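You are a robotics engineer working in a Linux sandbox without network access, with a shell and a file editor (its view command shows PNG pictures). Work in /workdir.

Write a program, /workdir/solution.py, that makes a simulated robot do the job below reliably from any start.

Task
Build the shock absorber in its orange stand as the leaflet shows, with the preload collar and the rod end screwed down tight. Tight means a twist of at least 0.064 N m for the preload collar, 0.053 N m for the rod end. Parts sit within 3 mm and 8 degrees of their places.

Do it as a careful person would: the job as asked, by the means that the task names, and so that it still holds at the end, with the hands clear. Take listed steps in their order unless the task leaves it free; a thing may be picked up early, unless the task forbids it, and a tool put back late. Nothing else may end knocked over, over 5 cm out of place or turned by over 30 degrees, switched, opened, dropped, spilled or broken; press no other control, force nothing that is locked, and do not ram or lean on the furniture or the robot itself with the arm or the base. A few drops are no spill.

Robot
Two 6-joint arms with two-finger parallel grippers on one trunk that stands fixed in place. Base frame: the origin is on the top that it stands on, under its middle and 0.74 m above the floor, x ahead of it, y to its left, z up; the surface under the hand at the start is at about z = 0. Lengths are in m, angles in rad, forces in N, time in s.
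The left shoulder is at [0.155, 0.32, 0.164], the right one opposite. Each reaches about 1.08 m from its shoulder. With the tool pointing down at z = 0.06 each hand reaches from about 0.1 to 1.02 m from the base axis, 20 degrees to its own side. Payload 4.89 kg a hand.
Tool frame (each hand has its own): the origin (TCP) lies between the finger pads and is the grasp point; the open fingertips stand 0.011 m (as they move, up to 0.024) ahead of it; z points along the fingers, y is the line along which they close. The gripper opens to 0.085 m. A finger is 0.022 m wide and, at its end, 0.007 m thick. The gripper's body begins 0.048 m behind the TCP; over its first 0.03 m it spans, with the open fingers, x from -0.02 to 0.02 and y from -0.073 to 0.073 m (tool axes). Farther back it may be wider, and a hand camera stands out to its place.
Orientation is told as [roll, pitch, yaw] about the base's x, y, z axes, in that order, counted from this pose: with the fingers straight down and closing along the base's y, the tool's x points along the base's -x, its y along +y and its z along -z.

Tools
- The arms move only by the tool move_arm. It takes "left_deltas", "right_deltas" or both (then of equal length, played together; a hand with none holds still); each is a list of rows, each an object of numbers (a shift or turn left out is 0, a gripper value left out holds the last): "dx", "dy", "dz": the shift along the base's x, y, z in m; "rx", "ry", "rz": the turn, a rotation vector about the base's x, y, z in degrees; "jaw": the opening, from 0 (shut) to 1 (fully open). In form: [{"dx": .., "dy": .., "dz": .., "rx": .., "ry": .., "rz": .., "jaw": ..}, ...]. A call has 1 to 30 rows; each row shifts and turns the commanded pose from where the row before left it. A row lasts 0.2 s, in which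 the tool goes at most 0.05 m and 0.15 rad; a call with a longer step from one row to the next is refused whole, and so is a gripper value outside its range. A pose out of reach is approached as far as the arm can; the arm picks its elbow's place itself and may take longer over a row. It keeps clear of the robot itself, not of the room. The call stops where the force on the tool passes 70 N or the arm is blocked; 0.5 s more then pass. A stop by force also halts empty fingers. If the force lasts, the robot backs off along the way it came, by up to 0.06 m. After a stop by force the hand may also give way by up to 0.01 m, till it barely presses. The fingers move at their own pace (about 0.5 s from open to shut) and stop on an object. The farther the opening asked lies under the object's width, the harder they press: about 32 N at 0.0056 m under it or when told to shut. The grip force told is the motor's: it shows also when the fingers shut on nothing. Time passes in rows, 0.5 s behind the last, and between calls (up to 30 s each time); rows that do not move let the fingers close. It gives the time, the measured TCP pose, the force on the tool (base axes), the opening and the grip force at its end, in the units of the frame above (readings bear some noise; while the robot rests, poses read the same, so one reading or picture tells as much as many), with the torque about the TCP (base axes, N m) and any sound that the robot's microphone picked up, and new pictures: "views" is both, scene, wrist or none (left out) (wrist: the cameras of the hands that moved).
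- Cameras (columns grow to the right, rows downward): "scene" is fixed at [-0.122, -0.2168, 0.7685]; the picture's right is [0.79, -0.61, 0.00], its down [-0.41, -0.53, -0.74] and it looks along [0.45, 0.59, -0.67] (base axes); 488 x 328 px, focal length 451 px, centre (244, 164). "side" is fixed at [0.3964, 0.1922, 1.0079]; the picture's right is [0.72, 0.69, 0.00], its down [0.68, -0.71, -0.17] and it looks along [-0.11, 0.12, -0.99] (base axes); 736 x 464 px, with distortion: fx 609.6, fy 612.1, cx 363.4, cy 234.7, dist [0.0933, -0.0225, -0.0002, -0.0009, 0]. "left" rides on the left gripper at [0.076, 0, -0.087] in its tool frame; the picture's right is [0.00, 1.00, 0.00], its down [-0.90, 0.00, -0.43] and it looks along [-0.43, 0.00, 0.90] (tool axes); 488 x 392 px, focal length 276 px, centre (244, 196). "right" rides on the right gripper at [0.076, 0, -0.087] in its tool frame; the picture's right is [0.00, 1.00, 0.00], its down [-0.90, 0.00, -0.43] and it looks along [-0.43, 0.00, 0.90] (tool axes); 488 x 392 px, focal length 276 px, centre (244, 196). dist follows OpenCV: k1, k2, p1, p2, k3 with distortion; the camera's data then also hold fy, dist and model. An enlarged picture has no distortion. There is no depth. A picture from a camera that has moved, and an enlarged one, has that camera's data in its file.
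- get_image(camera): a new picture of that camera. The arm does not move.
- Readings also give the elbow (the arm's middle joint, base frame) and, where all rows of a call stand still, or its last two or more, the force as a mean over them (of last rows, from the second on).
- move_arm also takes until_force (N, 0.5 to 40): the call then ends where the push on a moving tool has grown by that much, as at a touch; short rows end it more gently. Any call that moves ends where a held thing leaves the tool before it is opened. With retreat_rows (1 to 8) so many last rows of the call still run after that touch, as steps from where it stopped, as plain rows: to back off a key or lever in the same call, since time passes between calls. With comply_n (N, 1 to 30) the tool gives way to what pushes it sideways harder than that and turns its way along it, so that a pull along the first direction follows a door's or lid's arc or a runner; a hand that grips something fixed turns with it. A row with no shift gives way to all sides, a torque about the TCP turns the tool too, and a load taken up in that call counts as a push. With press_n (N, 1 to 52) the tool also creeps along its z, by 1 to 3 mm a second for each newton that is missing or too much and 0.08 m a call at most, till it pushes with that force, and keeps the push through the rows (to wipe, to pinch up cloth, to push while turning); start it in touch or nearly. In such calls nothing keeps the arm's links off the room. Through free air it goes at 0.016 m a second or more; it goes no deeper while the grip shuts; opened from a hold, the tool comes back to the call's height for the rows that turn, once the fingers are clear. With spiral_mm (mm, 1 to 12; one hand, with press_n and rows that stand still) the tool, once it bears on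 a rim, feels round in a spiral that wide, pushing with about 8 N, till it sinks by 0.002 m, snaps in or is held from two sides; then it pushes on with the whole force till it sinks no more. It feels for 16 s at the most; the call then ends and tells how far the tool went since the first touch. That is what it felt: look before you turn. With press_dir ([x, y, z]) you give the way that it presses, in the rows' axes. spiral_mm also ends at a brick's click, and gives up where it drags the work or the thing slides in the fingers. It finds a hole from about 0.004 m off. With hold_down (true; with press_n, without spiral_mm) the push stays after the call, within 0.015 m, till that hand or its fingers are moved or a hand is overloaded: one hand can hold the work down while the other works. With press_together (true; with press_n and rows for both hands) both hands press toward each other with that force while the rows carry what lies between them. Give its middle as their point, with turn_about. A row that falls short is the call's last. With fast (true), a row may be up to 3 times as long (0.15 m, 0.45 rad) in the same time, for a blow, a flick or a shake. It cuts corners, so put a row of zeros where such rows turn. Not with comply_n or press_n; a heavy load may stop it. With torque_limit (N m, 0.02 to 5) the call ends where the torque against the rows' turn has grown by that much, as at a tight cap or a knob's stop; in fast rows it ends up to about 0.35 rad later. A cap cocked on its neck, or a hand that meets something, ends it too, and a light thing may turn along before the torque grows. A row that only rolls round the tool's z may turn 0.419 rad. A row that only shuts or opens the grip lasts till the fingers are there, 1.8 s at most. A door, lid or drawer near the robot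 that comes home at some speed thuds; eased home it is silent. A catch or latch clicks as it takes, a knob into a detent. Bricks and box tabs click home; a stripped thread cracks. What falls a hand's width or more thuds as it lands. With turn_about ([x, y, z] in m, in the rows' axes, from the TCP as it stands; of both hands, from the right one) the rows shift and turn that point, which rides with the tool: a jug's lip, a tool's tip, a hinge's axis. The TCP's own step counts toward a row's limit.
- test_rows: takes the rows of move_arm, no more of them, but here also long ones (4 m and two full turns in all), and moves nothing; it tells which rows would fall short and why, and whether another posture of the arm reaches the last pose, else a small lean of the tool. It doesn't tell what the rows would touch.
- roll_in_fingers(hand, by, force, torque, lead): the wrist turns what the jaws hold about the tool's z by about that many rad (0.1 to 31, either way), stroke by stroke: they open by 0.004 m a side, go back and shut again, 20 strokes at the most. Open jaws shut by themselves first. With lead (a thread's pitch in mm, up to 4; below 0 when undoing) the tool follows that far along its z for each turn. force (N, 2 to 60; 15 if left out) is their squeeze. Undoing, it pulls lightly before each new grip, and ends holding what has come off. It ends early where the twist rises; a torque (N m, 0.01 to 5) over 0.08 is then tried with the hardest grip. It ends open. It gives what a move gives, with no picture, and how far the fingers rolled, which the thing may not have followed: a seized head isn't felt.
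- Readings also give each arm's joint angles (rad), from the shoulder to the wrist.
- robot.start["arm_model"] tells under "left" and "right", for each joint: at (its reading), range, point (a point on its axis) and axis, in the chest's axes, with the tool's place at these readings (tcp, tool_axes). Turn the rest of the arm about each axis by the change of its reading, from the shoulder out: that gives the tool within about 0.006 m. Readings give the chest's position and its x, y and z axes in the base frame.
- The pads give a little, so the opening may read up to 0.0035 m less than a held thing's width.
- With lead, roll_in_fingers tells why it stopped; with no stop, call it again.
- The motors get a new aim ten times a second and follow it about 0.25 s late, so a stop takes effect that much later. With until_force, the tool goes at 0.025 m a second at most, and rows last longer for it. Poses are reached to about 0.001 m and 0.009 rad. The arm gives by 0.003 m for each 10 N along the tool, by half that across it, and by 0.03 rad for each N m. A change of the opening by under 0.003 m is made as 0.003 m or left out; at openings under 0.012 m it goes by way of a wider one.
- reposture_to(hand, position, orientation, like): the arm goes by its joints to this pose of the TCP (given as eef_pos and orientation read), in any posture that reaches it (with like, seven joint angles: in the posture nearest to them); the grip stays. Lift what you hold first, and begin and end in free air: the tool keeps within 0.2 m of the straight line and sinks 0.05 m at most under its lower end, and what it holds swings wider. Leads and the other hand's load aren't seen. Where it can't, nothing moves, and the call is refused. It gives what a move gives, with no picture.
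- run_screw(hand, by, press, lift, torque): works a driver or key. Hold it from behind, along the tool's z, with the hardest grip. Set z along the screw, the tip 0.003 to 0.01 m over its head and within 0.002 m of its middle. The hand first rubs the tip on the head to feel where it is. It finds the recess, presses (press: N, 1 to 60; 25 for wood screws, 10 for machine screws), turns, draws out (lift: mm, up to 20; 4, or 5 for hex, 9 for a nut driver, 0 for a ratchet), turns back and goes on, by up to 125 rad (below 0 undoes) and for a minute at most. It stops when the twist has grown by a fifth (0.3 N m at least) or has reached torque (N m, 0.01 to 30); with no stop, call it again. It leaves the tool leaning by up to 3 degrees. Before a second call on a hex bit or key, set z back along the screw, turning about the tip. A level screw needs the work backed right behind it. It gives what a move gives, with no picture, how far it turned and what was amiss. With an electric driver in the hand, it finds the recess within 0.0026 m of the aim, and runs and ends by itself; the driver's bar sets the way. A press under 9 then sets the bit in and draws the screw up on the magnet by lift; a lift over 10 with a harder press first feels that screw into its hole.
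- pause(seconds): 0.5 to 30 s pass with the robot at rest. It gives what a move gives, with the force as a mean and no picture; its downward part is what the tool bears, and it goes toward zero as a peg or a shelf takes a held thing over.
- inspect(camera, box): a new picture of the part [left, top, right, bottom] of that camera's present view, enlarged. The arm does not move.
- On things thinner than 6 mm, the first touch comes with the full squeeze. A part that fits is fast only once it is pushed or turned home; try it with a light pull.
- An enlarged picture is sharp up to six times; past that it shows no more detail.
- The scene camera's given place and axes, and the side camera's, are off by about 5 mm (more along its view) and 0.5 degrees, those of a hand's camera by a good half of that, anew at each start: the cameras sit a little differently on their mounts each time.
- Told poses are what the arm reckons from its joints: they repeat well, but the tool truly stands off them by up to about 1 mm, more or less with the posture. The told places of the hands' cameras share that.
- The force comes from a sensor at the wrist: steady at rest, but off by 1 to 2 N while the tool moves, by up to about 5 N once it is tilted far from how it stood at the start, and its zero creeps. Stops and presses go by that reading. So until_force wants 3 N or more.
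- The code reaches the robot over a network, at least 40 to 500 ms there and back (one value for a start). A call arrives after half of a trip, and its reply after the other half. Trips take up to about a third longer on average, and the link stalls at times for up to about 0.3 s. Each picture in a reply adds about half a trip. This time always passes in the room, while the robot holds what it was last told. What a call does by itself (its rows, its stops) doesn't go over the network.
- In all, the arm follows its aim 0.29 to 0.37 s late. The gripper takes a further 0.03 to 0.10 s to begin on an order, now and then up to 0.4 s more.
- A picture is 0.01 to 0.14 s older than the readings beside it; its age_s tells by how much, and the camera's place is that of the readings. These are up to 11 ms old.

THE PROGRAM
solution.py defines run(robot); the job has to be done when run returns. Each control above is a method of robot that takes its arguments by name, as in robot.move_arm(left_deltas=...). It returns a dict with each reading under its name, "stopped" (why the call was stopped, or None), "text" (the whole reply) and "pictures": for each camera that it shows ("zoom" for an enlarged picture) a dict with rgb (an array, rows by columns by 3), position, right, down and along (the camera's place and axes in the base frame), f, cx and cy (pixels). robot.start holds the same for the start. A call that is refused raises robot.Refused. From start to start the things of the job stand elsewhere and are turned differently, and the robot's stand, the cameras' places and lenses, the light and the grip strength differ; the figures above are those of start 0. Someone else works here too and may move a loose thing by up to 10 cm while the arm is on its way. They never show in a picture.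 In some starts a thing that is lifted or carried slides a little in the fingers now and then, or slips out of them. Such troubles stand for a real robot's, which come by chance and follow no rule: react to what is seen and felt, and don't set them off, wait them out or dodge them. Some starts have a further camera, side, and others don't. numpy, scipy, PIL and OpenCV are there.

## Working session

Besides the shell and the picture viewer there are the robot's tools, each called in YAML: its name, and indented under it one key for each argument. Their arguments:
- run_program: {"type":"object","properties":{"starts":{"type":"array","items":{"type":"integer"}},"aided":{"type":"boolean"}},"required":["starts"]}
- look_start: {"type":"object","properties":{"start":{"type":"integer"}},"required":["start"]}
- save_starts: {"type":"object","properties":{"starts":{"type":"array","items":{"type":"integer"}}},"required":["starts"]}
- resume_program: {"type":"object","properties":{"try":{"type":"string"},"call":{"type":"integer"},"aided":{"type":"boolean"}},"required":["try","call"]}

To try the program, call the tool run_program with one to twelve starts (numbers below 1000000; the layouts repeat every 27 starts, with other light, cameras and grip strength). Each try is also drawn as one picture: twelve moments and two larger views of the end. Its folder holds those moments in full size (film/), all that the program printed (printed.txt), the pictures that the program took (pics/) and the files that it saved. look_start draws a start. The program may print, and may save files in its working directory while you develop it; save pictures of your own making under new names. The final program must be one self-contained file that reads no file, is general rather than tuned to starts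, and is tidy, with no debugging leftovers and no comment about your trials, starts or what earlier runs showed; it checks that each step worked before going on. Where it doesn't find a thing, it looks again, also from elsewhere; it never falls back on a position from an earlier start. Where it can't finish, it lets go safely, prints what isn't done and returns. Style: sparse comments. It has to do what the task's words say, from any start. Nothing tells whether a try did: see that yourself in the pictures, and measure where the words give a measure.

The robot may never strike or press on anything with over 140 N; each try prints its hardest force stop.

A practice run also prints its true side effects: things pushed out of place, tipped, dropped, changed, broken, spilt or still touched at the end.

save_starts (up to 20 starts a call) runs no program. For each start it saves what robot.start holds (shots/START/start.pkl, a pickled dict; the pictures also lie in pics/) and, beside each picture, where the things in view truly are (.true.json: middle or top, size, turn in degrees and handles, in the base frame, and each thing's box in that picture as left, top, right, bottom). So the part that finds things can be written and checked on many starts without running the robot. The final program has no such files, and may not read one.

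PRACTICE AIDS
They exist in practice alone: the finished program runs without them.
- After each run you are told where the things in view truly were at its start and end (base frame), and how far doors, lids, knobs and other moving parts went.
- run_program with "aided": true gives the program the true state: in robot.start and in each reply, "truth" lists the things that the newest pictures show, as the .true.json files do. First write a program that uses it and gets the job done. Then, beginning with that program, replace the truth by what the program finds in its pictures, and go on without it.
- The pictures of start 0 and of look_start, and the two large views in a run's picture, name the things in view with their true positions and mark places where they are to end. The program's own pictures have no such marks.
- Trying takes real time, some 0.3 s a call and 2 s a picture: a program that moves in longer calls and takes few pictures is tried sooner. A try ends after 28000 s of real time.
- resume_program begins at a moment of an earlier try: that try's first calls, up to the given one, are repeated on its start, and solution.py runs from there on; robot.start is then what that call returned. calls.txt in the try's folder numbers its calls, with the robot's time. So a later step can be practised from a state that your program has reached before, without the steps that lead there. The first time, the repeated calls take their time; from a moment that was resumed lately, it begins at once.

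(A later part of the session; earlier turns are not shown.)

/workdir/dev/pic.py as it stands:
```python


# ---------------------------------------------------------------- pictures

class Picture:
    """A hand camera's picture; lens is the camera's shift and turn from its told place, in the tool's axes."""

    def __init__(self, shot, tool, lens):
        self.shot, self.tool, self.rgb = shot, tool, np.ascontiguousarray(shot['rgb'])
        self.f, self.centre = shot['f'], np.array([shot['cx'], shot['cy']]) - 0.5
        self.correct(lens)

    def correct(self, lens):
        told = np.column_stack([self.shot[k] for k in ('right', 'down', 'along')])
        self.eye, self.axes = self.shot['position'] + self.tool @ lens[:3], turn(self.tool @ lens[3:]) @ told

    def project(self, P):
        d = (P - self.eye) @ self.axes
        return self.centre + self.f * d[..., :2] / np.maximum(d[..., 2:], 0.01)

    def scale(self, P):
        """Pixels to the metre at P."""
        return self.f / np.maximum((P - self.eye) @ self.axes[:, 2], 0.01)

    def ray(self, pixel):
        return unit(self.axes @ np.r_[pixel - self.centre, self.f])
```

```bash
cd /workdir && cat dev/job.py | head -520
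```

```text
# ---------------------------------------------------------------- the table

def barrier(x, top):
    """Everything ahead of x, up to a height."""
    return block((x + 1, 0), 0, 1, 3, top)


def bearing(v):
    return np.arctan2(v[1], v[0])


def apart(a, b):
    return np.linalg.norm((a - b)[:2])


class Table:
    """What is known of the table: the stand, the fixed things, and all that lies about."""

    def __init__(self):
        self.stand, self.stack_top = None, 0.092
        self.fixed, self.screens = [barrier(0.3, 0.27), barrier(0.7, 3)], []
        self.patches, self.spots = [], {shape: [] for shape in PARTS}

    def plate(self, top=PLATE_TOP):
        return block(self.stand.p, bearing(self.stand.R[:, 0]), 0.03, 0.042, top)

    def stack(self):
        if self.stand is None:
            return []
        at = self.stand.p
        return [block(at, bearing(self.stand.R[:, 0]), 0.02, 0.02, 0.037), post(at, 0.015, self.stack_top),
                post(at, 0.003, 0.137)]

    def update(self, chart):
        """Replaces what was known by what the chart shows."""
        def unseen(things):
            return [t for t in things if not chart.shows(t[1][None])[0]]

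        self.patches = unseen(self.patches)
        for colour in ('red', 'orange', 'yellow', 'green', 'blue'):
            for middle, yaw, length, width in chart.patches(colour):
                if self.plate()(middle) > 0.004 and chart.shows(middle[None])[0]:
                    top = 0.047 if colour == 'blue' else 0.02
                    self.patches.append((block(middle, yaw, length / 2, width / 2, top), middle, top))
        for shape, old in self.spots.items():
            self.spots[shape] = unseen(old) + chart.spots(shape.colour, max(shape.width, shape.height / 1.5) / 2)

    def candidates(self, shape, without=()):
        """The likeliest places of a part first."""
        def promise(spot):
            return spot[0] / (1 + (apart(spot[1], self.stand.p) / 0.4) ** 6)

        places = []
        for _, at in sorted(self.spots[shape], key=promise, reverse=True):
            if all(apart(at, other) > 0.02 for other in places + list(without)):
                places.append(at)
        return places

    def loose(self, but, low=True):
        """Solids for the loose things, but for the one at a place; with low False, the tall ones alone."""
        things = [(solid, at) for solid, at, top in self.patches if low or top > 0.03]
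        for shape, count in ((COUPLER, 1), (SEAT, 2), (ROD_END, 1)):
            if low and shape in self.spots:
                things += [(post(at, 0.016, 0.014), at) for at in self.candidates(shape)[:count]]
        return [solid for solid, at in things if but is None or apart(at, but) > 0.024]

    def obstacles(self, but, low=True):
        """What a hand has to keep clear of on the table; fingertips may come down on the plate."""
        return [self.plate(0.003)] + self.stack() + self.loose(but, low)


# ---------------------------------------------------------------- the job

TILT = rad(38.6)  # at this tilt the camera stands straight over what the fingers hold
SIGHT = rad(12.8)
HEADINGS = rad(np.arange(-180, 180, 10))
HOVER = 0.075
FAIR_MATCH, WEAK_MATCH = 0.42, 0.3

# offset moves the fingers ahead and up from their usual place; end is the tilt for setting the part down again,
# or None if it goes on the stack.
Grasp = namedtuple('Grasp', 'arm heading tilt offset jaw end')


def view_poses(side, target, distance, leans, headings):
    """Tool poses that see the target clear of the fingers, leaning from straight down by so many degrees."""
    away = bearing(target - shoulder(side))
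    for lean in rad(leans):
        for way in rad([0, 45, -45, 90, -90, 135, -135, 180] if lean else [0]):
            for heading in headings:
                R = turn(lean * level(away + way - np.pi / 2)) @ tool_axes(heading, SIGHT)
                yield target - R @ (CAMERA_AT + distance * np.array([-np.sin(SIGHT), 0, np.cos(SIGHT)])), R


def fingers_at(point, heading, tilt, width):
    """The tool pose that brings the low end of the pads to a point."""
    R, share = tool_axes(heading, tilt), np.clip(tilt / TILT, -1, 1)
    rise = 0.011 * (1 - abs(share)) * abs(np.sin(tilt))
    return point + rise * UP - R @ [-0.011 * share, 0, finger_tip(width)], R


def grasp_pose(part, heading, tilt, offset=(0, 0)):
    point = part.p + part.shape.hold * part.axis
    point[2] = max(part.foot() + 0.001, point[2] - 0.008, 0.001)
    return fingers_at(point + offset[0] * level(heading) + offset[1] * UP, heading, tilt, part.shape.width)


def lies(part):
    return abs(part.axis[2]) < 0.7


def stands(part):
    return not lies(part) and (part.axis[2] > 0 or part.shape.either_way)


class Builder:
    def __init__(self, robot):
        self.arms = {side: Arm(robot, side) for side in SIGN}
        self.table = Table()
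        self.worker = self.active = None
        self.rod = np.zeros(3)
        self.tried = []
        self.carried = False

    # moving about

    def other(self, arm):
        return self.arms['left' if arm.side == 'right' else 'right']

    def space(self, arm, solids, jaw=None, load=None):
        other = self.other(arm)
        robot = other.solids(Q_PARK if other is self.active else other.q) + MAST
        ball = load and [[*load.middle, np.hypot(load.shape.width, load.shape.height) / 2]]
        return Space(arm.side, arm.jaw if jaw is None else jaw, self.table.fixed + solids, robot, ball)

    def airspace(self, arm, jaw):
        """The space above all loose things."""
        return self.space(arm, self.table.stack() + [barrier(-1, 0.047)], jaw, arm.held)

    def park(self, arm):
        if effort(arm.q, Q_PARK) < 0.05:
            return
        space = self.airspace(arm, arm.jaw)
        way = space.path(arm.q, Q_PARK, 100)
        room = space.room(np.linspace(arm.q, Q_PARK, 100))
        if way and arm.can_follow(poses_along(arm.side, way)):
            arm.play(poses_along(arm.side, way))
        elif room.min() > min(room[0], 0) - 0.02:
            log('REPOSTURE', arm.side, room[::10])
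            arm.reposture(Q_PARK)

    def go(self, arm, poses, jaw=None, nearest=True, dip=0.0):
        """Takes the hand to one of the poses, from which it can go down by dip; False if there is no way to any."""
        if self.active is not arm:
            self.active = arm
            self.park(self.other(arm))
        jaw = arm.jaw if jaw is None else jaw
        on_the_way = self.airspace(arm, min(jaw, arm.jaw))
        there = [self.airspace(arm, opening) for opening in np.linspace(min(jaw, 0.02), jaw, 3)]
        goals = [(q, pose) for pose in poses for q in [inverse(arm.side, *pose)] if q is not None]
        if nearest:
            goals.sort(key=lambda goal: effort(arm.q, goal[0]))
        free = (goal for goal in goals if len(goals) == 1 or all(space.room(goal[0])[0] > 0 for space in there))
        # Fingers that open too near the robot make the arm jump: shifts along their line test the room for that.
        spread = 0.008 if arm.held else (jaw - arm.jaw) / 2
        shifts = [spread + 0.004, -spread - 0.004, 0] if spread > 0 else []
        for q, (p, R) in islice(free, 8):
            way = on_the_way.path(arm.q, q)
            log('NOPATH', p, q) if not way else None
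            probes = [(p + y * R[:, 1], R) for y in shifts]
            if dip:
                probes += [(p - z * UP, R) for z in np.linspace(0, dip, 6)[1:]] + [(at - dip * UP, R) for at, _ in probes]
            if way and arm.can_follow(poses_along(arm.side, way), probes):
                if jaw < arm.jaw:
                    arm.grip(jaw)
                arm.play(poses_along(arm.side, way) + [(p, R)] * 2)
                if jaw > arm.jaw:
                    arm.grip(jaw)
                return True
        return False

    def travel(self, arm, pose, jaw=None):
        if not self.go(arm, [pose], jaw):
            raise Trouble('there is no free way for the arm')

    # looking

    def chart(self, arm, middle):
        other = self.other(arm)
        hiding = other.solids(other.q) + arm.solids(arm.q)[:6] + MAST + self.table.stack()
        return Chart(arm.look(), arm.jaw, middle, hiding + self.table.screens)

    def find_stand(self):
        for side, y in (('right', 0.1), ('right', -0.2), ('left', 0.3), ('left', 0.0), ('right', 0.3)):
            arm, middle = self.arms[side], np.array([0.28, y, 0])
            if not self.go(arm, view_poses(side, middle, 0.55, [0, 10], rad([180, 0, 160, -160])), nearest=False):
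                continue
            for at, _, length, width in self.chart(arm, middle).patches('orange'):
                if 0.04 < min(length, width) and max(length, width) < 0.11:
                    guesses = [Pose(STAND, at * [1, 1, 0], turn(yaw * UP)) for yaw in rad(np.arange(-90, 90, 10))]
                    stand = match(Edges(arm.look(at, 0.15), STAND.colour), guesses, 0.025)
                    log('stand', stand)
                    if stand.match > WEAK_MATCH:
                        return stand
        raise Trouble('the stand was not found')

    def survey(self, ahead, aside):
        """Looks the table over from four places round the stand."""
        arm, at, charts = self.worker, self.table.stand.p, []
        for x, y in ((ahead, -aside), (-0.8 * ahead, -aside), (-0.8 * ahead, aside), (ahead, aside)):
            poses = view_poses(arm.side, at + [x, y, 0], 0.45, [0, 10, 20, 30], rad([180, 0, 160, -160]))
            if self.go(arm, poses, nearest=False):
                charts.append(self.chart(arm, at))
        return charts

    def map_table(self):
        table, at = self.table, self.table.stand.p
        table.fixed = [barrier(at[0] + 0.09, 0.27), barrier(at[0] + 0.39, 3)]
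        charts = self.survey(0.11, 0.17)
        edge = np.vstack([chart.paper_edge() for chart in charts] + [at])
        foot = leaflet_foot(edge[(np.abs(edge - at - [0.2, 0, 0]) < [0.15, 0.46, 1]).all(1)])
        log('leaflet', foot)
        if not foot:
            raise Trouble('the leaflet was not found')
        unseen = [block(at + [x, y, 0], 0, 1, 1, top) for x, top in ((1.15, 0.27), (0.5, 0.075)) for y in (-1.45, 1.45)]
        table.fixed = [easel(*foot), table.fixed[1]] + unseen
        table.screens = [easel(*(end - [0.005, 0, 0] for end in foot))] + table.fixed[1:]
        for chart in charts:
            chart.hiding += table.screens
            table.update(chart)

    def over_rod(self, heading, height=0.15):
        return fingers_at(np.r_[self.rod[:2], height], heading, TILT, 0.03)

    def plan_swing(self):
        """The widest clockwise run of headings, half a turn at most, in which the hand can work low on the stand."""
        space = self.space(self.worker, self.table.loose(None, low=False), 0.04)
        free = [space.room_along([self.over_rod(h + d, z) for d in rad([5, -5]) for z in (0.04, 0.1, 0.2)]) > 0
                for h in HEADINGS]
        count, first = max((np.cumprod(np.roll(free[::-1], i + 1)).sum(), h) for i, h in enumerate(HEADINGS))
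        if count < 5:
            raise Trouble('there is no room to work round the stand')
        self.heading = first - rad(5) * (count - 1)
        self.swing = min(rad(10) * (count - 1), np.pi)
        log('swing', self.worker.side, np.degrees(self.heading), np.degrees(self.swing), count)

    def calibrate(self):
        """Finds the camera's true place, and the rod's, from views of the body's red cap from all round."""
        arm, sightings = self.worker, []
        cap = Pose(CAP, self.rod * [1, 1, 0] + CAP.seat * UP)
        slanted = list(view_poses(arm.side, cap.middle, 0.26, [35], HEADINGS[::4]))
        stops = [[self.over_rod(self.heading + share * self.swing, 0.17)] for share in (0.5, -0.5, 0)]
        stops += [[(p, R) for p, R in slanted if abs(wrap(bearing(p + R @ CAMERA_AT - cap.p) - way)) < 0.9]
                  for way in rad([70, 180, -70])]
        for poses in stops:
            if self.go(arm, poses, MAX_JAW):
                picture = arm.look(cap.middle, 0.06)
                seen = match(Edges(picture, CAP.colour), [cap], 0.018)
                log('cap', seen, picture)
                if seen.match > FAIR_MATCH:
                    sightings.append((picture, picture.project(seen.middle)))
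                    cap = seen if len(sightings) == 1 else cap
        if len(sightings) < 3:
            raise Trouble('the shock body was not seen well')

        def misses(x):
            point, off = cap.middle + x[6:] / 1000, []
            for picture, pixel in sightings:
                picture.correct(x[:6] / 1000)
                off += list((picture.project(point) - pixel) / picture.scale(point) / 0.0004)
            return np.r_[off, x / [2.5, 2.5, 2.5, 4, 4, 4, 20, 20, 0.4]]

        x = optimize.least_squares(misses, np.zeros(9), loss='soft_l1').x / 1000
        log('lens', x * 1000, misses(x * 1000)[:-9] * 0.4)
        arm.lens, self.rod = x[:6], np.r_[cap.p[:2] + x[6:8], ROD_TIP.seat]
        self.travel(arm, self.over_rod(self.heading))
        guess = Pose(STAND, self.rod * [1, 1, 0], self.table.stand.R)
        stand = match(Edges(arm.look(guess.p, 0.11), STAND.colour), [guess], 0.003)
        self.table.stand = stand if stand.match > WEAK_MATCH else guess
        tip = match(Edges(arm.look(self.rod, 0.03), ROD_TIP.colour), [Pose(ROD_TIP, self.rod)], 0.003)
        log('stand', stand, tip)
        if tip.match > FAIR_MATCH:
            self.rod = tip.p

    def peer(self, shape, at):
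        """Looks at a place from aside; gives the part and whether it rests flat on the table, or None."""
        table, round_it = self.table, at + rings((18, 8))[::6]
        for arm in (self.worker, self.other(self.worker)):
            poses = list(view_poses(arm.side, at, 0.26, [35], HEADINGS[::3]))
            clear = [(p, R) for p, R in poses if in_sight(p + R @ CAMERA_AT, round_it, table.stack() + table.screens + MAST).all()]
            if any(self.go(arm, choice, self.opening(arm, shape.width)) for choice in (clear, poses)):
                table.update(self.chart(arm, table.stand.p))
                edges = Edges(arm.look(at, 0.09), shape.colour)
                part, flat = identify(edges, shape, at, table.plate())
                log('peer', part, flat, edges.picture)
                return (part, flat) if part.match > FAIR_MATCH else None
        return None

    def find(self, shape):
        for ahead, aside in ((0, 0), (0.11, 0.17), (0.06, 0.08), (0.16, 0.33)):
            for chart in self.survey(ahead, aside) if ahead else ():
                self.table.update(chart)
            looked = []
            for _ in range(4):
                for at in self.table.candidates(shape, looked)[:1]:
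                    found = self.peer(shape, at)
                    if found:
                        return found
                    looked.append(at)
        raise Lost('it was not found')

    # choosing a grasp

    def opening(self, arm, width):
        return width + (0.009 if arm is self.worker else 0.016)

    def free_grasps(self, arm, part, low, tilts, offsets=((0, 0),), cramped=False):
        """The grasps that touch nothing else, the easiest first, for setting the part down as it was."""
        solids, shape, spaces = self.table.obstacles(part.middle, low), part.shape, {}
        ways = [(heading, shape.width) for heading in (np.r_[HEADINGS, HEADINGS + rad(5)] if cramped else HEADINGS)]
        if lies(part):
            ways = [(bearing(part.axis) + half, shape.width) for half in (0, np.pi)]
            spokes = (shape.points - shape.hold * UP) @ part.R.T
            ways += [(heading, 2 * np.abs(spokes @ level(heading + np.pi / 2)).max()) for heading in HEADINGS if cramped]
        for tilt, offset in product(rad(tilts), offsets):
            found = []
            for heading, width in ways if offset[0] * tilt < 0.003 else ():
                jaw, (p, R) = self.opening(arm, width), grasp_pose(part, heading, tilt, offset)
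                spaces[jaw] = spaces.get(jaw) or self.space(arm, solids, jaw)
                room = spaces[jaw].room_along([(p + z * UP, R) for z in (0, 0.012, 0.03, 0.05, HOVER)], close=True)
                if room > -0.002 * cramped:
                    found.append((effort(arm.q, inverse(arm.side, p, R)) - 400 * min(room, 0.004), heading, jaw))
            yield from (Grasp(arm, heading, tilt, offset, jaw, tilt) for _, heading, jaw in sorted(found))

    def useful_grasps(self, part, low=True):
        """Grasps for putting the part on the stack or, if it has fallen over, for turning it a quarter turn back."""
        if part.shape is ROD_END:
            for grasp in self.free_grasps(self.worker, part, low, [53, 50, 56, 47]):
                if part.lean(grasp.heading) < 0:
                    yield grasp._replace(end=None)
        elif stands(part):
            for grasp in self.free_grasps(self.worker, part, low, [np.degrees(TILT)]):
                yield grasp._replace(end=None)
        else:
            for arm in (self.worker, self.other(self.worker)):
                for grasp in self.free_grasps(arm, part, low, [52, 45, -36, -44, 38]):
                    if not lies(part) or part.shape.either_way or part.lean(grasp.heading) * grasp.tilt < 0:
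                        yield grasp._replace(end=max(grasp.tilt - np.sign(grasp.tilt) * np.pi / 2, rad(-42)))

    def shifting_grasps(self, part, low):
        """Grasps by either arm for moving the part into the open."""
        upright, slanted = [0, 12, -12, 25, -25], [38, -36, 47, -44, 56]
        shifted, raised = [(0.006, 0), (-0.006, 0)], [(0, 0.005), (0.006, 0.005), (-0.006, 0.005)]
        tiers = [(upright + slanted, [(0, 0)]), (upright + slanted, shifted), (slanted + upright, [(0, 0)] + shifted, True),
                 (slanted + upright, raised[:1], True), ([0, 6, -6, 12, -12], raised, True)]
        for tier, arm in product(tiers, (self.worker, self.other(self.worker))):
            yield from self.free_grasps(arm, part, low, *tier)

    def untried(self, part, grasp):
        """Notes the grasp; False if one much like it has failed there before."""
        if any(apart(at, part.middle) < 0.01 and (old.arm, old.tilt, old.offset) == (grasp.arm, grasp.tilt, grasp.offset)
               and abs(wrap(old.heading - grasp.heading)) < rad(15) for at, old in self.tried):
            return False
        self.tried.append((part.middle, grasp))
        return True

    # handling

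    def take(self, arm, part, p, R, loosely=False):
        """Comes down round the part and shuts the fingers on it."""
        clear = np.ptp(part.place(part.shape.points)[:, 2]) + (0.009 if loosely else 0.004)
        arm.settle(p + clear * UP, R)
        if arm.lower(clear):
            if arm.p[2] > p[2] + (0.0065 if loosely else 0.003):
                raise Trouble('the fingers came down on something')
            arm.line(arm.p + 0.0005 * UP)
        held = part.in_tool(arm.p, arm.R)
        arm.grip(part.shape.jaw)
        log('grip', arm.width, arm.squeeze, arm.p - p)
        if not arm.grips(arm.width if loosely and lies(part) else part.shape.width, 0.009 if loosely else 0.0045):
            raise Trouble('the fingers did not close on it')
        arm.held = held.moved(np.array([0, -held.middle[1], 0]))

    def pick(self, part, grasp):
        """Takes the part up, from right over it."""
        arm, shape, heading = grasp.arm, part.shape, grasp.heading
        edges = Edges(arm.look(part.middle, 0.03 + shape.height), shape.colour)
        seen = match(edges, [part], 0.01)
        log('hover', seen, edges.picture)
        coils = lies(part) and shape in (SHORT_SPRING, LONG_SPRING)
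        if seen.match < (0.2 if coils else 0.35):
            raise Trouble('it is no longer where it was seen')
        if lies(part):
            heading += wrap(bearing(seen.axis) - bearing(part.axis))
        p, R = grasp_pose(seen, heading, grasp.tilt, grasp.offset)
        arm.line(p + HOVER * UP, R)
        self.take(arm, seen, p, R, loosely=grasp.end is not None)
        arm.line(arm.aim_p + HOVER * UP)
        self.tried = []

    def release(self, arm):
        shape, arm.held = arm.held.shape, None
        arm.grip(self.opening(arm, max(shape.width, arm.width)))

    def set_down(self, arm, tilt):
        """Puts the held part on an open place from which the job can go on with it."""
        table, shape, balls = self.table, arm.held.shape, hand_balls(arm.width)
        space = self.space(arm, table.obstacles(arm.p), self.opening(arm, max(shape.width, arm.width)))
        places = [table.stand.p + r * level(a) for r in (0.11, 0.15, 0.19, 0.23) for a in HEADINGS[::2]]
        places = [at for at in places if min(s(at) for s in space.solids + space.robot_solids) > 0.05 < apart(at, arm.p)]
        margins = np.where(np.arange(len(balls)) < FINGERTIP_BALLS, 0.001, 0.006)
        for at in sorted(places, key=lambda at: apart(at, arm.p)):
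            for heading in sorted(HEADINGS[::2], key=lambda h: level(h + np.pi / 2) @ arm.R[:, 1]):
                R = tool_axes(heading, tilt)
                part = arm.held.on_tool(np.zeros(3), R)
                p = at - part.middle
                p[2] = -min(part.foot(), (balls[:, :3] @ R[2] - balls[:, 3] - margins).min())
                if space.room_along([(p + z * UP, R) for z in (0, 0.03, HOVER)], close=True) <= 0:
                    continue
                if not any(self.useful_grasps(resting(shape, at, unit(part.axis * ([1, 1, 0] if lies(part) else UP))))):
                    if lies(part):
                        continue
                    break
                if self.go(arm, [(p + HOVER * UP, R)], dip=HOVER):
                    log('set down', at, np.degrees([heading, tilt]), part.axis, p[2] + part.foot())
                    arm.line(p + 0.014 * UP)
                    arm.lower(0.014)
                    self.release(arm)
                    table.spots[shape] = [(1.0, at)]
                    arm.line(arm.aim_p + HOVER * UP, step=0.01)
                    return
        raise Trouble('there is no open place to set it down')

    def fetch(self, shape):
        """Picks the part up for the stack, or else moves or turns it to make that possible; True if it is held."""
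        part, flat = self.find(shape)
        for low in (True, False):
            for grasp in chain(self.useful_grasps(part, low) if flat else (), self.shifting_grasps(part, low)):
                p, R = grasp_pose(part, grasp.heading, grasp.tilt, grasp.offset)
                if self.untried(part, grasp) and self.go(grasp.arm, [(p + HOVER * UP, R)], grasp.jaw, dip=HOVER):
                    log('grasp', grasp.arm.side, low, np.degrees(grasp[1:3]), grasp.offset, grasp.end and np.degrees(grasp.end))
                    self.pick(part, grasp)
                    if grasp.end is not None:
                        self.set_down(grasp.arm, grasp.end)
                    return grasp.end is None
        self.tried = []
        raise Trouble('the fingers cannot get round it')

    # on the stack

    def measure_held(self, least=0.0):
        """Sees where the part now sits in the fingers, heeding only a shift of at least so much."""
        arm, shape = self.worker, self.worker.held.shape
        if not arm.grips(shape.width):
            raise Trouble('the fingers no longer hold it square')
        part = arm.held.on_tool(arm.p, arm.R)
        edges = Edges(arm.look(part.middle, 0.045), shape.colour)
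        shifts, spins = np.split(np.kron(np.eye(2), edges.picture.axes.T), 2)
        if shape is ROD_END:
            seen = match(edges, [part], 0.009, np.array([shifts[0], FREE[2]]))
            seen = part.moved((seen.p - part.p) * UP) if seen.match > WEAK_MATCH else part
        else:
            seen = match(edges, [part], 0.008, np.vstack([shifts, spins[:2 * (shape is BUMP_STOP)]]))
        log('held', seen, edges.picture, part)
        if seen.match > WEAK_MATCH and np.linalg.norm(seen.p - part.p) >= least:
            arm.held = seen.in_tool(arm.p, arm.R)

    def upright_pose(self, point, heading):
        """The tool pose that holds the part upright with its foot at a point."""
        held = self.worker.held
        R = tool_axes(heading, np.arctan2(held.axis[0], -held.axis[2]))
        R = turn(np.cross(R @ held.axis, UP)) @ R
        return point - R @ held.p, R

    def foot_height(self):
        return self.worker.held.on_tool(self.worker.p, self.worker.R).p[2]

    def lower_on(self, nudge, heading, lowest):
        """Lowers the held part over the rod; True if it touched before its foot got that low."""
        arm = self.worker
        arm.settle(*self.upright_pose(self.rod + nudge + 0.006 * UP, heading))
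        touched = arm.lower(self.rod[2] + 0.006 - lowest)
        log('lowered', touched, nudge, self.foot_height(), arm.held.shape.seat)
        return touched

    def lift_off(self):
        arm = self.worker
        arm.rise_to(arm.aim_p[2] + self.rod[2] + 0.006 - self.foot_height(), 0.006)

    def slip_on(self):
        """Lowers a ring over the rod until it rests on the stack, or is far enough on to slide home."""
        arm, shape, heading = self.worker, self.worker.held.shape, self.heading
        home = self.rod[2] - 0.006 if shape in (BUMP_STOP, SEAT) else shape.seat + 0.007
        self.travel(arm, self.upright_pose(self.rod + 0.03 * UP, heading))
        self.carried = True
        for nudge in [0 * UP] * 2 + [0.0009 * level(heading + a) for a in rad([0, 180, 90, 270])]:
            arm.line(*self.upright_pose(self.rod + 0.012 * UP, heading), still=2)
            self.measure_held()
            if self.lower_on(nudge, heading, shape.seat - 0.01) and self.foot_height() < home:
                self.release(arm)
                arm.rise_to(0.165)
                return
            self.lift_off()
        raise Trouble('it would not go over the rod')

    def rod_end_heading(self):
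        """A heading for setting the rod end down, such that its eye comes parallel as it comes tight."""
        arm = self.worker
        space = self.space(arm, [], load=arm.held)
        for turns, half in product(sorted(np.arange(0.25, 0.6, 0.02), key=lambda t: abs(t - 0.42)), (0, np.pi)):
            heading = self.eye_heading + 2 * np.pi * turns + half
            p, R = self.upright_pose(self.rod + 0.03 * UP, heading)
            poses = [(p, R), (p - 0.035 * UP, R), (p - 0.03 * UP - 0.05 * R[:, 2], R)]
            if space.room_along(poses) > 0 and self.go(arm, [(p, R)], dip=0.035):
                log('rod end heading', turns, np.degrees(heading))
                return heading
        raise Trouble('there is no room to set it on the rod')
```

```bash
cd /workdir && sed -n 520,750p dev/job.py
```

```text
    def start_rod_end(self):
        """Feels for the rod's tip with the rod end's rim, then tries place after place until it sinks onto the thread."""
        arm, self.bore, self.carried = self.worker, self.rod_end_heading(), True
        along, aside = level(self.bore), level(self.bore + np.pi / 2)
        grid = [(2 * i + j % 2, 1.6 * j) for i in range(-4, 4) for j in (0, 1, -1)]
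        grid.sort(key=lambda at: np.hypot(at[0] / 2.5, at[1] / 0.9))
        arm.line(*self.upright_pose(self.rod + 0.008 * UP, self.bore), still=2)
        self.measure_held()
        rim = None
        for x, y in [(0, 4)] + grid[:17]:
            touched = self.lower_on((x * along + y * aside) / 1000, self.bore, ROD_END.seat - 0.004)
            self.measure_held(0.0012)
            if rim is None and touched:
                rim = np.clip(self.foot_height(), self.rod[2] - 0.0003, self.rod[2] + 0.002)
            log('foot', self.foot_height(), rim)
            if touched and self.foot_height() < rim - 0.0016:
                self.release(arm)
                arm.line(arm.aim_p - 0.05 * arm.aim_R[:, 2])
                return
            self.lift_off()
        raise Trouble('it would not go over the rod')

    def on_stack(self, shape):
        """The part's pose on the rod as seen from aside, or None if it is not there."""
        arm, table, top = self.worker, self.table, self.table.stack_top
        table.stack_top = max(top, shape.seat + shape.height + 0.001)
        at = np.r_[self.rod[:2], max(shape.seat, 0.08) + shape.height / 2]
        poses = view_poses(arm.side, at, 0.22, [55], HEADINGS[::3])
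        poses = [(p, R) for p, R in poses if shape is not ROD_END or abs((p + R @ CAMERA_AT - at) @ level(self.bore)) > 0.1]
        if not self.go(arm, poses):
            raise Trouble('the stack cannot be seen')
        body = [post(self.rod, 0.009, 0.081), post(self.rod, 0.006, 0.09)]
        edges = Edges(arm.look(at, 0.06 if shape is ROD_END else 0.11), shape.colour, body)
        freedom = np.array([np.r_[unit(np.cross(edges.picture.axes[:, 2], UP)), 0, 0, 0], FREE[2], FREE[5]])
        lowest = shape.seat - (0.005 if shape in (COLLAR, ROD_END) else 0.001)
        yaws = self.bore + rad(np.arange(0, 180, 15)) if shape is ROD_END else [0]
        guesses = [Pose(shape, np.r_[self.rod[:2], z], turn(yaw * UP))
                   for z in np.arange(lowest, 0.137, 0.002) for yaw in yaws]
        enough = 0.36 if shape.colour in ('white', 'black') else 0.25
        seen = match(edges, guesses, 0.002, freedom, 8)
        log('stack', seen, edges.picture, seen.p[2] - shape.seat)
        if seen.match < enough and shape in (COLLAR, SHORT_SPRING, COUPLER, LONG_SPRING):
            askew = [pose.moved(0 * UP, 0.35 * level(a)) for pose in guesses[2::3] for a in HEADINGS[::4]]
            seen = match(edges, askew, 0.008, np.vstack([freedom, FREE[3:5]]), 8)
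            seen.match -= 0.05
            log('askew', seen, edges.picture)
        if seen.match < enough or seen.p[2] < lowest - 0.0025:
            table.stack_top = top
            return None
        return seen

    def take_off(self, part):
        """Takes a part that hangs too high or askew off the rod, and back to the table."""
        arm, shape = self.worker, part.shape
        part = Pose(shape, np.r_[self.rod[:2], part.middle[2] - shape.height / 2])
        self.travel(arm, self.over_rod(self.heading, 0.17), shape.width + 0.018)
        self.take(arm, part, *grasp_pose(part, self.heading, TILT), loosely=True)
        self.recover()

    def tighten_collar(self):
        """Screws the collar down in swings of the tilted hand, until the twist stops two of them right at their start."""
        arm = self.worker

        def pose(heading):
            return self.over_rod(heading, COLLAR.seat + 0.001 - 0.001 * min(self.turns, 4))

        def swing(start, stop):
            return [pose(h) for h in np.linspace(start, stop, int(abs(stop - start) / 0.13) + 2)[1:]]

        self.plan_swing()
        for half in self.swing * np.array([0.5, 0.4, 0.3, 0.2]):
            first, last = self.heading + half, self.heading - half
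            if self.go(arm, [self.over_rod(first)], 0.04) and arm.can_follow([pose(first)] + swing(first, last)):
                break
        else:
            raise Trouble('there is no room to turn it')
        if arm.line(*pose(first), step=0.01, until_force=8):
            raise Trouble('the fingers came down on something')
        stops = 0
        while self.turns < 6:
            arm.grip(COLLAR.width - 0.008)
            if not arm.grips(COLLAR.width):
                raise Trouble('the fingers did not close on it')
            stopped = arm.play(swing(first, last), torque_limit=0.22)
            turned = wrap(first - bearing(arm.R[:, 0]) - half) + half
            self.turns += turned / 2 / np.pi
            log('collar', round(self.turns, 2), stopped, np.degrees(turned).round(), arm.squeeze)
            arm.grip(0.04)
            stops = stops + 1 if stopped and turned < rad(35) else 0
            if stops >= (2 if self.turns > 3.7 else 5):
                arm.rise_to(0.165)
                return
            arm.play(swing(first - turned, first))
        self.turns = 4.0
        raise Trouble('it did not come tight')

    def tighten_rod_end(self):
        """Turns the rod end by the flats of its eye, stopping only where the eye is parallel to the lower one."""
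        arm = self.worker

        def pose(heading, lift=0.0):
            return fingers_at(np.r_[self.rod[:2], 0.15 + lift - 0.0007 * min(self.turns, 6.5)], heading, 0, 0.007)

        def swing(start, stop):
            arm.play([pose(h) for h in np.linspace(start, stop, int(abs(stop - start) / 0.14) + 2)[1:]])

        space = self.space(arm, [], 0.022)
        ends = self.eye_heading + rad([90, -90]) - rad(2)  # the body turns by that much in its stand
        end = max(ends, key=lambda e: space.room_along([pose(e + a) for a in np.linspace(0, np.pi, 13)]))
        start = end + (self.bore + np.pi / 2 - end) % np.pi
        self.travel(arm, pose(start, 0.04), 0.022)
        arm.settle(*pose(start, 0.014))
        if arm.lower(0.014):
            raise Trouble('the fingers came down on it')
        while self.turns < 7.2:
            arm.grip(0)
            if not 0.004 < arm.width < 0.009:
                raise Trouble('the fingers did not close on its eye')
            self.turns += (start - end) / 2 / np.pi
            swing(start, end)
            twist = arm.moment[2]
            arm.grip(0.022)
            twist, self.bore = twist - arm.moment[2], self.eye_heading
            log('rod end', round(self.turns, 2), round(twist, 3))
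            if twist > 0.08 and self.turns > 5:
                arm.line(*pose(end, 0.05))
                return
            start = end + np.pi
            swing(end, start)
        self.turns = 6.0
        raise Trouble('it did not come tight')

    # the steps

    def recover(self):
        """Gets the hand clear; what it still holds goes back on the table."""
        arm = self.active
        if arm.held and not arm.grips(arm.width):
            arm.held = None
        if not arm.held:
            arm.grip(min(max(arm.jaw, arm.width + 0.009), MAX_JAW))
        arm.rise_to(0.2 if apart(arm.p, self.rod) < 0.05 else 0.1, 0.01)
        if arm.held:
            part = arm.held.on_tool(arm.p, arm.R)
            tilt = np.arctan2(arm.R[2, 0], -arm.R[2, 2])
            self.set_down(arm, rad(53) if part.shape is ROD_END and not lies(part) else tilt)

    def prepare(self):
        self.table.stand = self.find_stand()
        self.worker = self.arms['left' if self.table.stand.p[1] < 0 else 'right']
        self.rod = np.r_[self.table.stand.p[:2], ROD_TIP.seat]
        self.map_table()
        self.plan_swing()
        self.calibrate()
        self.eye_heading = self.bore = bearing(self.table.stand.R[:, 0])
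        return True

    def advance(self, shape):
        """Takes the next step with a part; True once it sits on the stack and, if it has a thread, is tight."""
        threaded = shape in (COLLAR, ROD_END)
        part = self.on_stack(shape) if self.carried else None
        if part is None:
            self.carried = False
            if self.fetch(shape):
                self.turns = 0.0
                self.start_rod_end() if shape is ROD_END else self.slip_on()
            return False
        if shape is not ROD_END and (part.p[2] > shape.seat + (0.005 if threaded else 0.0032) or part.axis[2] < 0.98):
            self.take_off(part)
            return False
        if threaded:
            self.tighten_collar() if shape is COLLAR else self.tighten_rod_end()
            part = self.on_stack(shape)
            if part is None or part.p[2] > shape.seat - 0.001:
                raise Trouble('it has not gone down its thread')
        del self.table.spots[shape]
        self.carried = False
        return True

    def persist(self, name, step, tries):
        """Repeats a step until it is done, getting the hand clear after each mishap."""
        upset, losses = False, 0
        for _ in range(tries):
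            try:
                if upset:
                    self.recover()
                upset = False
                if step():
                    return
            except Trouble as trouble:
                print(f'{name}: {trouble}')
                log('TROUBLE', trouble)
                upset, losses = True, losses + isinstance(trouble, Lost)
                self.carried |= isinstance(trouble, Lost)
                if losses > 1:
                    break
        raise Trouble(f'gave up on the {name}')

    def build(self):
        self.persist('stand', self.prepare, 3)
        for shape in PARTS:
            self.persist(shape.name, lambda: self.advance(shape), 24)

    def stand_back(self):
        arm = self.active
        try:
            self.recover()
        except Trouble:
            if arm.held:
                arm.lower(arm.p[2])
                self.release(arm)
                arm.rise_to(0.2)
        self.park(arm)


def run(robot):
    builder = Builder(robot)
    try:
        builder.build()
        print('The shock absorber is built.')
    except Trouble as trouble:
        print(f'Not done, {trouble}. Still to fit: {", ".join(shape.name for shape in builder.table.spots)}.')
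    try:
        builder.stand_back()
    except Trouble as trouble:
        print(f'The arm stays where it is: {trouble}')
```

```bash
cd /workdir && cat dev/shape.py; cat t13.py; cat t5.py
```

```text
# ---------------------------------------------------------------- shapes

def rings(*profile):
    """Points of the circles (radius, height) round the z axis; in mm, returned in m."""
    a = np.linspace(0, 2 * np.pi, 48, endpoint=False)
    return np.vstack([np.column_stack([r * np.cos(a), r * np.sin(a), z + 0 * a]) for r, z in profile]) / 1000


def across(points):
    """Rings laid on their side to make the rod end's eye, with its bore along y."""
    return points[:, [0, 2, 1]] + 0.0213 * UP


class Shape:
    """Convex pieces that give the silhouette, the two rims of a bore, and other rims seen from above or below.

    seat is the height of its foot on the stack, hold the place on its axis for the fingers, jaw the opening to ask for.
    """

    def __init__(self, name, colour, pieces, bore=(), above=(), below=(), seat=0.0, hold=0.009, jaw=0.0,
                 either_way=False):
        self.name, self.colour, self.pieces, self.bore = name, colour, pieces, bore
        self.rims = [(rings(c), UP) for c in above] + [(rings(c), -UP) for c in below]
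        self.seat, self.hold, self.jaw, self.either_way = seat, hold, jaw, either_way
        self.points = np.vstack(pieces)
        self.height, self.width = self.points[:, 2].max(), 2 * pieces[0][:, 0].max()


def bore(radius, low, high):
    return [rings((radius, low)), rings((radius, high))]


def spring(name, colour, length, **rest):
    return Shape(name, colour, [rings((12.3, 0), (13.3, 1), (13.3, length - 1), (12.3, length))],
                 bore(11.3, 1, length - 1), either_way=True, **rest)


COLLAR = Shape('preload collar', 'red', [rings((14.8, 0), (14.8, 8.5)), rings((11.4, 8.5), (11.4, 12.5))],
               bore(10.3, 0, 12.5), [(14.6, 8.5)], [(14.6, 0)], seat=0.0442)
SHORT_SPRING = spring('short spring', 'yellow', 18, seat=0.049, hold=0.011)
COUPLER = Shape('spring coupler', 'white', [rings((14.2, 3.6), (14.2, 9.4)), rings((11, 0), (11, 13))],
                bore(10.5, 0, 13), [(14.2, 9.4)], [(14.2, 3.6)], seat=0.0635, either_way=True)
BUMP_STOP = Shape('bump stop', 'green', [rings((6.5, 0), (6.5, 8.5), (5, 13))],
                  bore(2.2, 0, 12.7), [(5, 13)], [(6.5, 0)], seat=0.092, hold=0.008, jaw=0.0085)
LONG_SPRING = spring('long spring', 'blue', 46, seat=0.073, hold=0.026)
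SEAT = Shape('spring seat', 'black', [rings((14.2, 3), (14.2, 8.2), (3, 12)), rings((10.1, 0), (11.2, 1.5), (11.2, 3))],
             bore(2.2, 1, 12), [(14.2, 8.2)], [(10.2, 0), (14.2, 3)], seat=0.1155)
ROD_END = Shape('rod end', 'black',
                [rings((5, 0), (5, 10.4)), rings((4.4, 10.4), (4.4, 18)), across(rings((6, -3.3), (6, 3.3)))],
                [across(rim) for rim in bore(3, -3.4, 3.4)], seat=0.1318, hold=0.0085)
PARTS = [COLLAR, SHORT_SPRING, COUPLER, BUMP_STOP, LONG_SPRING, SEAT, ROD_END]
PLATE_TOP = 0.006
STAND = Shape('stand', 'orange', [np.vstack([rings((5, 0), (5, 6)) + [x, y, 0] for x in (-0.025, 0.025)
                                             for y in (-0.037, 0.037)])])
CAP = Shape('cap', 'red', [rings((7.5, 0), (7.5, 6.7))], above=[(7.5, 6.7)], seat=0.085)
ROD_TIP = Shape('rod', 'white', [rings((2, -1.5), (2, -0.5))], seat=0.135)


class Loop:
    """The convex outline of some points in a picture, as evenly spread points with their normals."""

    def __init__(self, picture, P):
        hull = cv2.convexHull(picture.project(P).astype(np.float32), returnPoints=False)[:, 0]
        P = P[np.r_[hull, hull[0]]]
        corners = picture.project(P)
        sides = np.diff(corners, axis=0)
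        self.sides = unit(sides[:, ::-1] * [1, -1] + 1e-9)
        self.offsets = (self.sides * corners[:-1]).sum(1)
        way = np.r_[0, np.cumsum(np.linalg.norm(sides, axis=1))]
        at = np.linspace(0, way[-1], int(way[-1] / picture.scale(P[0]) / 0.0012) + 12, endpoint=False)
        self.points = np.column_stack([np.interp(at, way, c) for c in P.T])
        self.pixels, self.normals = picture.project(self.points), self.sides[np.searchsorted(way, at, 'right') - 1]
        self.shown = np.ones(len(at), bool)

    def covers(self, other):
        return (other.pixels @ self.sides.T - self.offsets).max(1) < 0


class Pose:
    """Where a shape's origin is and how it is turned."""

    def __init__(self, shape, p, R=np.eye(3), match=0.0):
        self.shape, self.p, self.R, self.match = shape, np.array(p, float), R, match
        self.axis = R[:, 2]
        self.middle = self.p + self.axis * shape.height / 2

    def place(self, points):
        return self.p + points @ self.R.T

    def moved(self, shift, spin=np.zeros(3)):
        """Shifted, and turned about its middle."""
        return Pose(self.shape, self.middle + shift + turn(spin) @ (self.p - self.middle), turn(spin) @ self.R, self.match)

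    def on_tool(self, p, R):
        """This pose, given in the tool's frame, with the tool at p, R."""
        return Pose(self.shape, p + R @ self.p, R @ self.R, self.match)

    def in_tool(self, p, R):
        return self.on_tool(-R.T @ p, R.T)

    def foot(self):
        return self.place(self.shape.points)[:, 2].min()

    def lean(self, heading):
        """The angle from upright to the axis, toward the heading."""
        return np.arctan2(self.axis @ level(heading), self.axis[2])

    def outline(self, picture):
        """Points along the edges that the picture would show, with their normals in the picture."""
        shape, to_eye = self.shape, unit(picture.eye - self.middle) @ self.R
        loops = [Loop(picture, self.place(piece)) for piece in shape.pieces]
        for loop, other in permutations(loops, 2):
            loop.shown &= ~other.covers(loop)
        loops += [Loop(picture, self.place(rim)) for rim, facing in shape.rims if facing @ to_eye > 0.3]
        facing = unit(shape.bore[1][0] - shape.bore[0][0]) @ to_eye if shape.bore else 0
        if abs(facing) > 0.3:
            far, near = (Loop(picture, self.place(rim)) for rim in shape.bore[::1 if facing > 0 else -1])
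            far.shown = near.covers(far) & (shape is not ROD_END)
            loops += [near, far]
        return np.vstack([p.points[p.shown] for p in loops]), np.vstack([p.normals[p.shown] for p in loops])


def sample(image, pixels):
    return cv2.remap(image, pixels.astype(np.float32), None, cv2.INTER_LINEAR)


class Edges:
    """The sharp edges of a picture that border on one colour; hiding is what may stand in front of them."""

    def __init__(self, picture, colour, hiding=()):
        self.picture, self.hiding = picture, hiding
        light = np.log(picture.rgb.astype(np.float32) + 12)
        sharp = cv2.GaussianBlur(light, (0, 0), 1.3) - 0.8 * cv2.GaussianBlur(light, (0, 0), 4)
        self.dy, self.dx = np.gradient(sharp, axis=(0, 1))
        self.grain = 3 * np.median(np.linalg.norm(self.dx, axis=-1)) + 0.004
        own = np.clip(likeness(cv2.GaussianBlur(picture.rgb, (0, 0), 1), colour) / 0.3, 0.1, 1)
        self.own = cv2.GaussianBlur(cv2.dilate(own, np.ones((9, 9))), (0, 0), 1.5)

    def outline(self, pose):
        P, N = pose.outline(self.picture)
        shown = in_sight(self.picture.eye, P, self.hiding) if self.hiding else slice(None)
        return P[shown], N[shown]

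    def strength(self, dx, dy, nx, ny):
        along, aside = (np.linalg.norm(v, axis=-1) for v in (dx * nx + dy * ny, dy * nx - dx * ny))
        return np.maximum(along - aside, 0) / self.grain

    def search(self, poses, reach, keep):
        """The best of the poses, each slid across the line of sight to where it matches best."""
        picture, found = self.picture, []
        pad = int(reach * picture.scale(poses[0].middle) / 2) + 1
        maps = []
        for a in np.arange(12) * np.pi / 12:
            s = self.strength(self.dx, self.dy, np.float32(np.cos(a)), np.float32(np.sin(a)))
            s = cv2.GaussianBlur(cv2.dilate(s * s / (s * s + 1) * self.own, np.ones((3, 3))), (0, 0), 1.5)
            maps.append(np.pad(s[::2, ::2], 2 * pad))
        for pose in poses:
            P, N = self.outline(pose)
            ways = np.round(np.arctan2(N[:, 1], N[:, 0]) / np.pi * 12).astype(int) % 12
            total = np.zeros((2 * pad + 1,) * 2, np.float32)
            for (u, v), way in zip(np.round(picture.project(P) / 2).astype(int) + pad, ways):
                window = maps[way][max(v, 0):v + 2 * pad + 1, max(u, 0):u + 2 * pad + 1]
                if window.shape == total.shape:
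                    total += window
            shift = 2 * (np.array(np.unravel_index(total.argmax(), total.shape))[::-1] - pad)
            found.append((total.max() / len(P), pose, shift))
        return [(pose, shift) for _, pose, shift in sorted(found, key=lambda f: -f[0])[:keep]]

    def profiles(self, pose, width):
        """The outline's points and normals, steps outward from them (m), and the edges met at each step."""
        P, N = self.outline(pose)
        scale = self.picture.scale(P)
        steps = np.linspace(-1, 1, 33) * max(width, 1.5 / scale.mean())
        pixels = self.picture.project(P)[:, None] + N[:, None] * (steps * scale[:, None])[..., None]
        s = self.strength(sample(self.dx, pixels), sample(self.dy, pixels), N[:, :1, None], N[:, 1:, None])
        return P, N, steps, s, sample(self.own, pixels)

    def offsets(self, pose, width):
        """For each outline point, how far outward the strongest edge near it lies, and its weight."""
        P, N, steps, s, own = self.profiles(pose, width)
        best = np.arange(len(P)), (s * own * (1 - 0.6 * (steps / steps[-1]) ** 2)).argmax(1)
        return P, N, steps[best[1]], s[best] ** 2 / (s[best] ** 2 + 1) * own[best]

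    def support(self, pose):
        """The share of the outline that lies right on an edge."""
        _, _, steps, s, own = self.profiles(pose, 0.001)
        ridge = s == ndimage.maximum_filter1d(s, 7, axis=1)
        firm = s * s / (s * s + 1 + 0.05 * s.max(1, keepdims=True) ** 2)
        return (ridge * firm * own * np.exp(-(steps / 0.0004) ** 2)).max(1).mean()


FREE = np.eye(6)
ON_TABLE, TIPPING = FREE[[0, 1, 5]], FREE[[0, 1, 3, 4, 5]]


def refine(pose, edges, freedom):
    """Fits the pose to the edges; the rows of freedom are the shifts and turns allowed."""
    picture = edges.picture
    for width in (0.0012, 0.0012, 0.0008, 0.0006, 0.0004):
        P, N, gaps, weights = edges.offsets(pose, width)
        outward = unit(np.cross(np.cross(picture.eye - P, N @ picture.axes[:, :2].T), picture.eye - P))
        rows = np.hstack([outward, np.cross(P - pose.middle, outward) / 0.02]) @ freedom.T
        step = np.zeros(len(freedom))
        for _ in range(4):
            w = weights / (1 + ((gaps - rows @ step) / (0.3 * width)) ** 2)
            step = np.linalg.solve((rows.T * w) @ rows + 0.03 * np.eye(len(step)), rows.T @ (w * gaps))
        pose = pose.moved((step @ freedom)[:3], (step @ freedom)[3:] / 0.02)
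    pose.match = edges.support(pose)
    return pose


def match(edges, poses, reach, freedom=ON_TABLE, keep=4):
    """The best fit to the picture, starting from any of the poses within reach of their places."""
    picture, fits = edges.picture, []
    for pose, shift in edges.search(poses, reach, keep):
        ray = picture.ray(picture.project(pose.middle) + shift)
        ways = np.column_stack([freedom[0, :3], freedom[1, :3], -ray])
        slide = ways[:, :2] @ np.linalg.solve(ways, picture.eye - pose.middle)[:2]
        fits.append(refine(pose.moved(slide), edges, freedom))
    return max(fits, key=lambda pose: pose.match)


def resting(shape, at, axis, roll=0.0):
    """The shape on the table with its axis that way and its middle over a place."""
    side = unit(np.cross(UP, axis)) if abs(axis[2]) < 0.999 else level(0)
    R = np.column_stack([side, np.cross(axis, side), axis]) @ turn(roll * UP)
    p = at - axis * shape.height / 2
    return Pose(shape, [p[0], p[1], -(shape.points @ R[2]).min()], R)


def identify(edges, shape, at, plate):
    """The part as it rests near a place, and whether that is flat on the table rather than on the stand's plate."""
    headings = rad(np.arange(0, 180 if shape.either_way else 360, 10))
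    if shape is ROD_END:  # the eye lies flat or on its edge
        kinds = [[resting(shape, at, unit(level(a) + slope * UP), roll) for a in headings]
                 for slope, roll in ((-0.085, 0), (0.06, np.pi / 2))]
    else:
        kinds = [[resting(shape, at, level(a)) for a in headings]]
        kinds += [[resting(shape, at, axis)] for axis in (UP, -UP)[:2 - shape.either_way]]
    fits = [(match(edges, poses, 0.02), True) for poses in kinds]
    if plate(at) < max(shape.width, shape.height) / 2 + 0.008:
        outward = min((level(a) for a in rad([0, 90, 180, 270])), key=lambda way: -plate(at + 0.02 * way))
        for poses in kinds:
            fits.append((match(edges, [pose.moved(PLATE_TOP * UP) for pose in poses], 0.02), False))
            propped = [pose.moved(0.0035 * UP, a * np.cross(UP, outward)) for pose in poses for a in rad([12, 22])]
            fits.append((match(edges, propped, 0.02, TIPPING), False))

    for pose, _ in fits:
        points = pose.place(shape.points)
        sunk = plate(points[points[:, 2] < 0.004]).min(initial=1) < -0.002
        afloat = pose.foot() > 0.005 and plate(pose.middle * [1, 1, 0]) > 0
        pose.match -= 0.15 * (sunk or afloat)

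    def merit(fit):
        pose, flat = fit
        return pose.match + 0.07 * flat + 0.04 * (pose.axis[2] > 0.9) + 0.08 * (pose.axis[2] < -0.9)

    log('identify', shape.name, np.round([f[0].match for f in fits], 2), np.round([merit(f) for f in fits], 2))
    return max(fits, key=merit)
from t5 import *
import collections
out=collections.defaultdict(list)
from multiprocessing import Pool
def f(d):
    q=pose(d); t=d['truth'].get(q.shape.name); P=pic(d); e=Edges(P,q.shape.colour)
    sb=d['truth']['shock body']['centre']; plate=block(np.array(sb),0,.03,.042,.006)
    global log
    got=[]
    def log(tag,n,a,b): got.append(a)
    part,flat=identify(e,q.shape,q.middle*[1,1,0],plate)
    ok=t is not None and np.linalg.norm((part.middle-t['centre'])[:2])<.012
    return q.shape.name,ok,t and t['tilt'],part.match,got[0],d['run'],d['n'],flat
if __name__=='__main__':
  D=list(items(sys.argv[1],'peer',sys.argv[2] or None))
  R=Pool(8).map(f,D)
  for n,ok,tilt,m,a,run,k,flat in R:
    out[n,ok,(tilt if n=='rod end' else 'lying' if 45<tilt<135 else 'up') if ok else 0].append('%.2f'%m+('(%.2f)'%(a[0]-a[1]) if n=='rod end' and ok else '')+('' if flat else '*'))
  for k,v in sorted(out.items(),key=str): print(k,' '.join(sorted(v)))
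from dv import *
import glob
def log(*a): pass
exec(''.join(open('dev/'+f).read() for f in('core.py','pic.py','chart.py','shape.py','arm.py','job.py')))
BY={s.name:s for s in PARTS+[STAND,CAP,ROD_TIP]}
np.set_printoptions(precision=4, suppress=True, linewidth=200)
def pic(d):
    p=Picture(d['shot'],d['R'],np.zeros(6)); p.eye,p.axes=d['eye'],d['axes']; return p
def pose(d,i=0): n,p,R,m=d['poses'][i]; return Pose(BY[n],p,R,m)
def draw(pic,pose,col=(255,0,255),im=None):
    im=pic.rgb.copy() if im is None else im
    for u in pic.project(pose.outline(pic)[0]): cv2.circle(im,(int(round(u[0]*8)),int(round(u[1]*8))),10,col,-1,cv2.LINE_AA,3)
    return im
def items(runs,tag=None,name=None):
    for r in sorted(glob.glob('/workdir/runs/'+runs+'/data.pkl')):
        for d in pickle.load(open(r,'rb')):
            d['run']=r.split('/')[-2]
            if (tag is None or d['tag'] in tag.split(',')) and (name is None or d['poses'] and name in d['poses'][0][0]): yield d
if __name__=='__main__':
    a=sys.argv; D=list(items(a[1],a[2],a[3] if len(a)>3 and a[3] else None))
    if len(a)>4: D=eval('D['+a[4]+']')
    cols=4 if len(D)<=12 else 6
    sheet([draw(pic(d),pose(d)) if d['poses'] else d['shot']['rgb'].copy() for d in D],cols,3.2/cols,labels=['%s %d %s %.2f'%(d['run'][9:],d['n'],d['tag'],d['poses'][0][3] if d['poses'] else 0) for d in D])
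```

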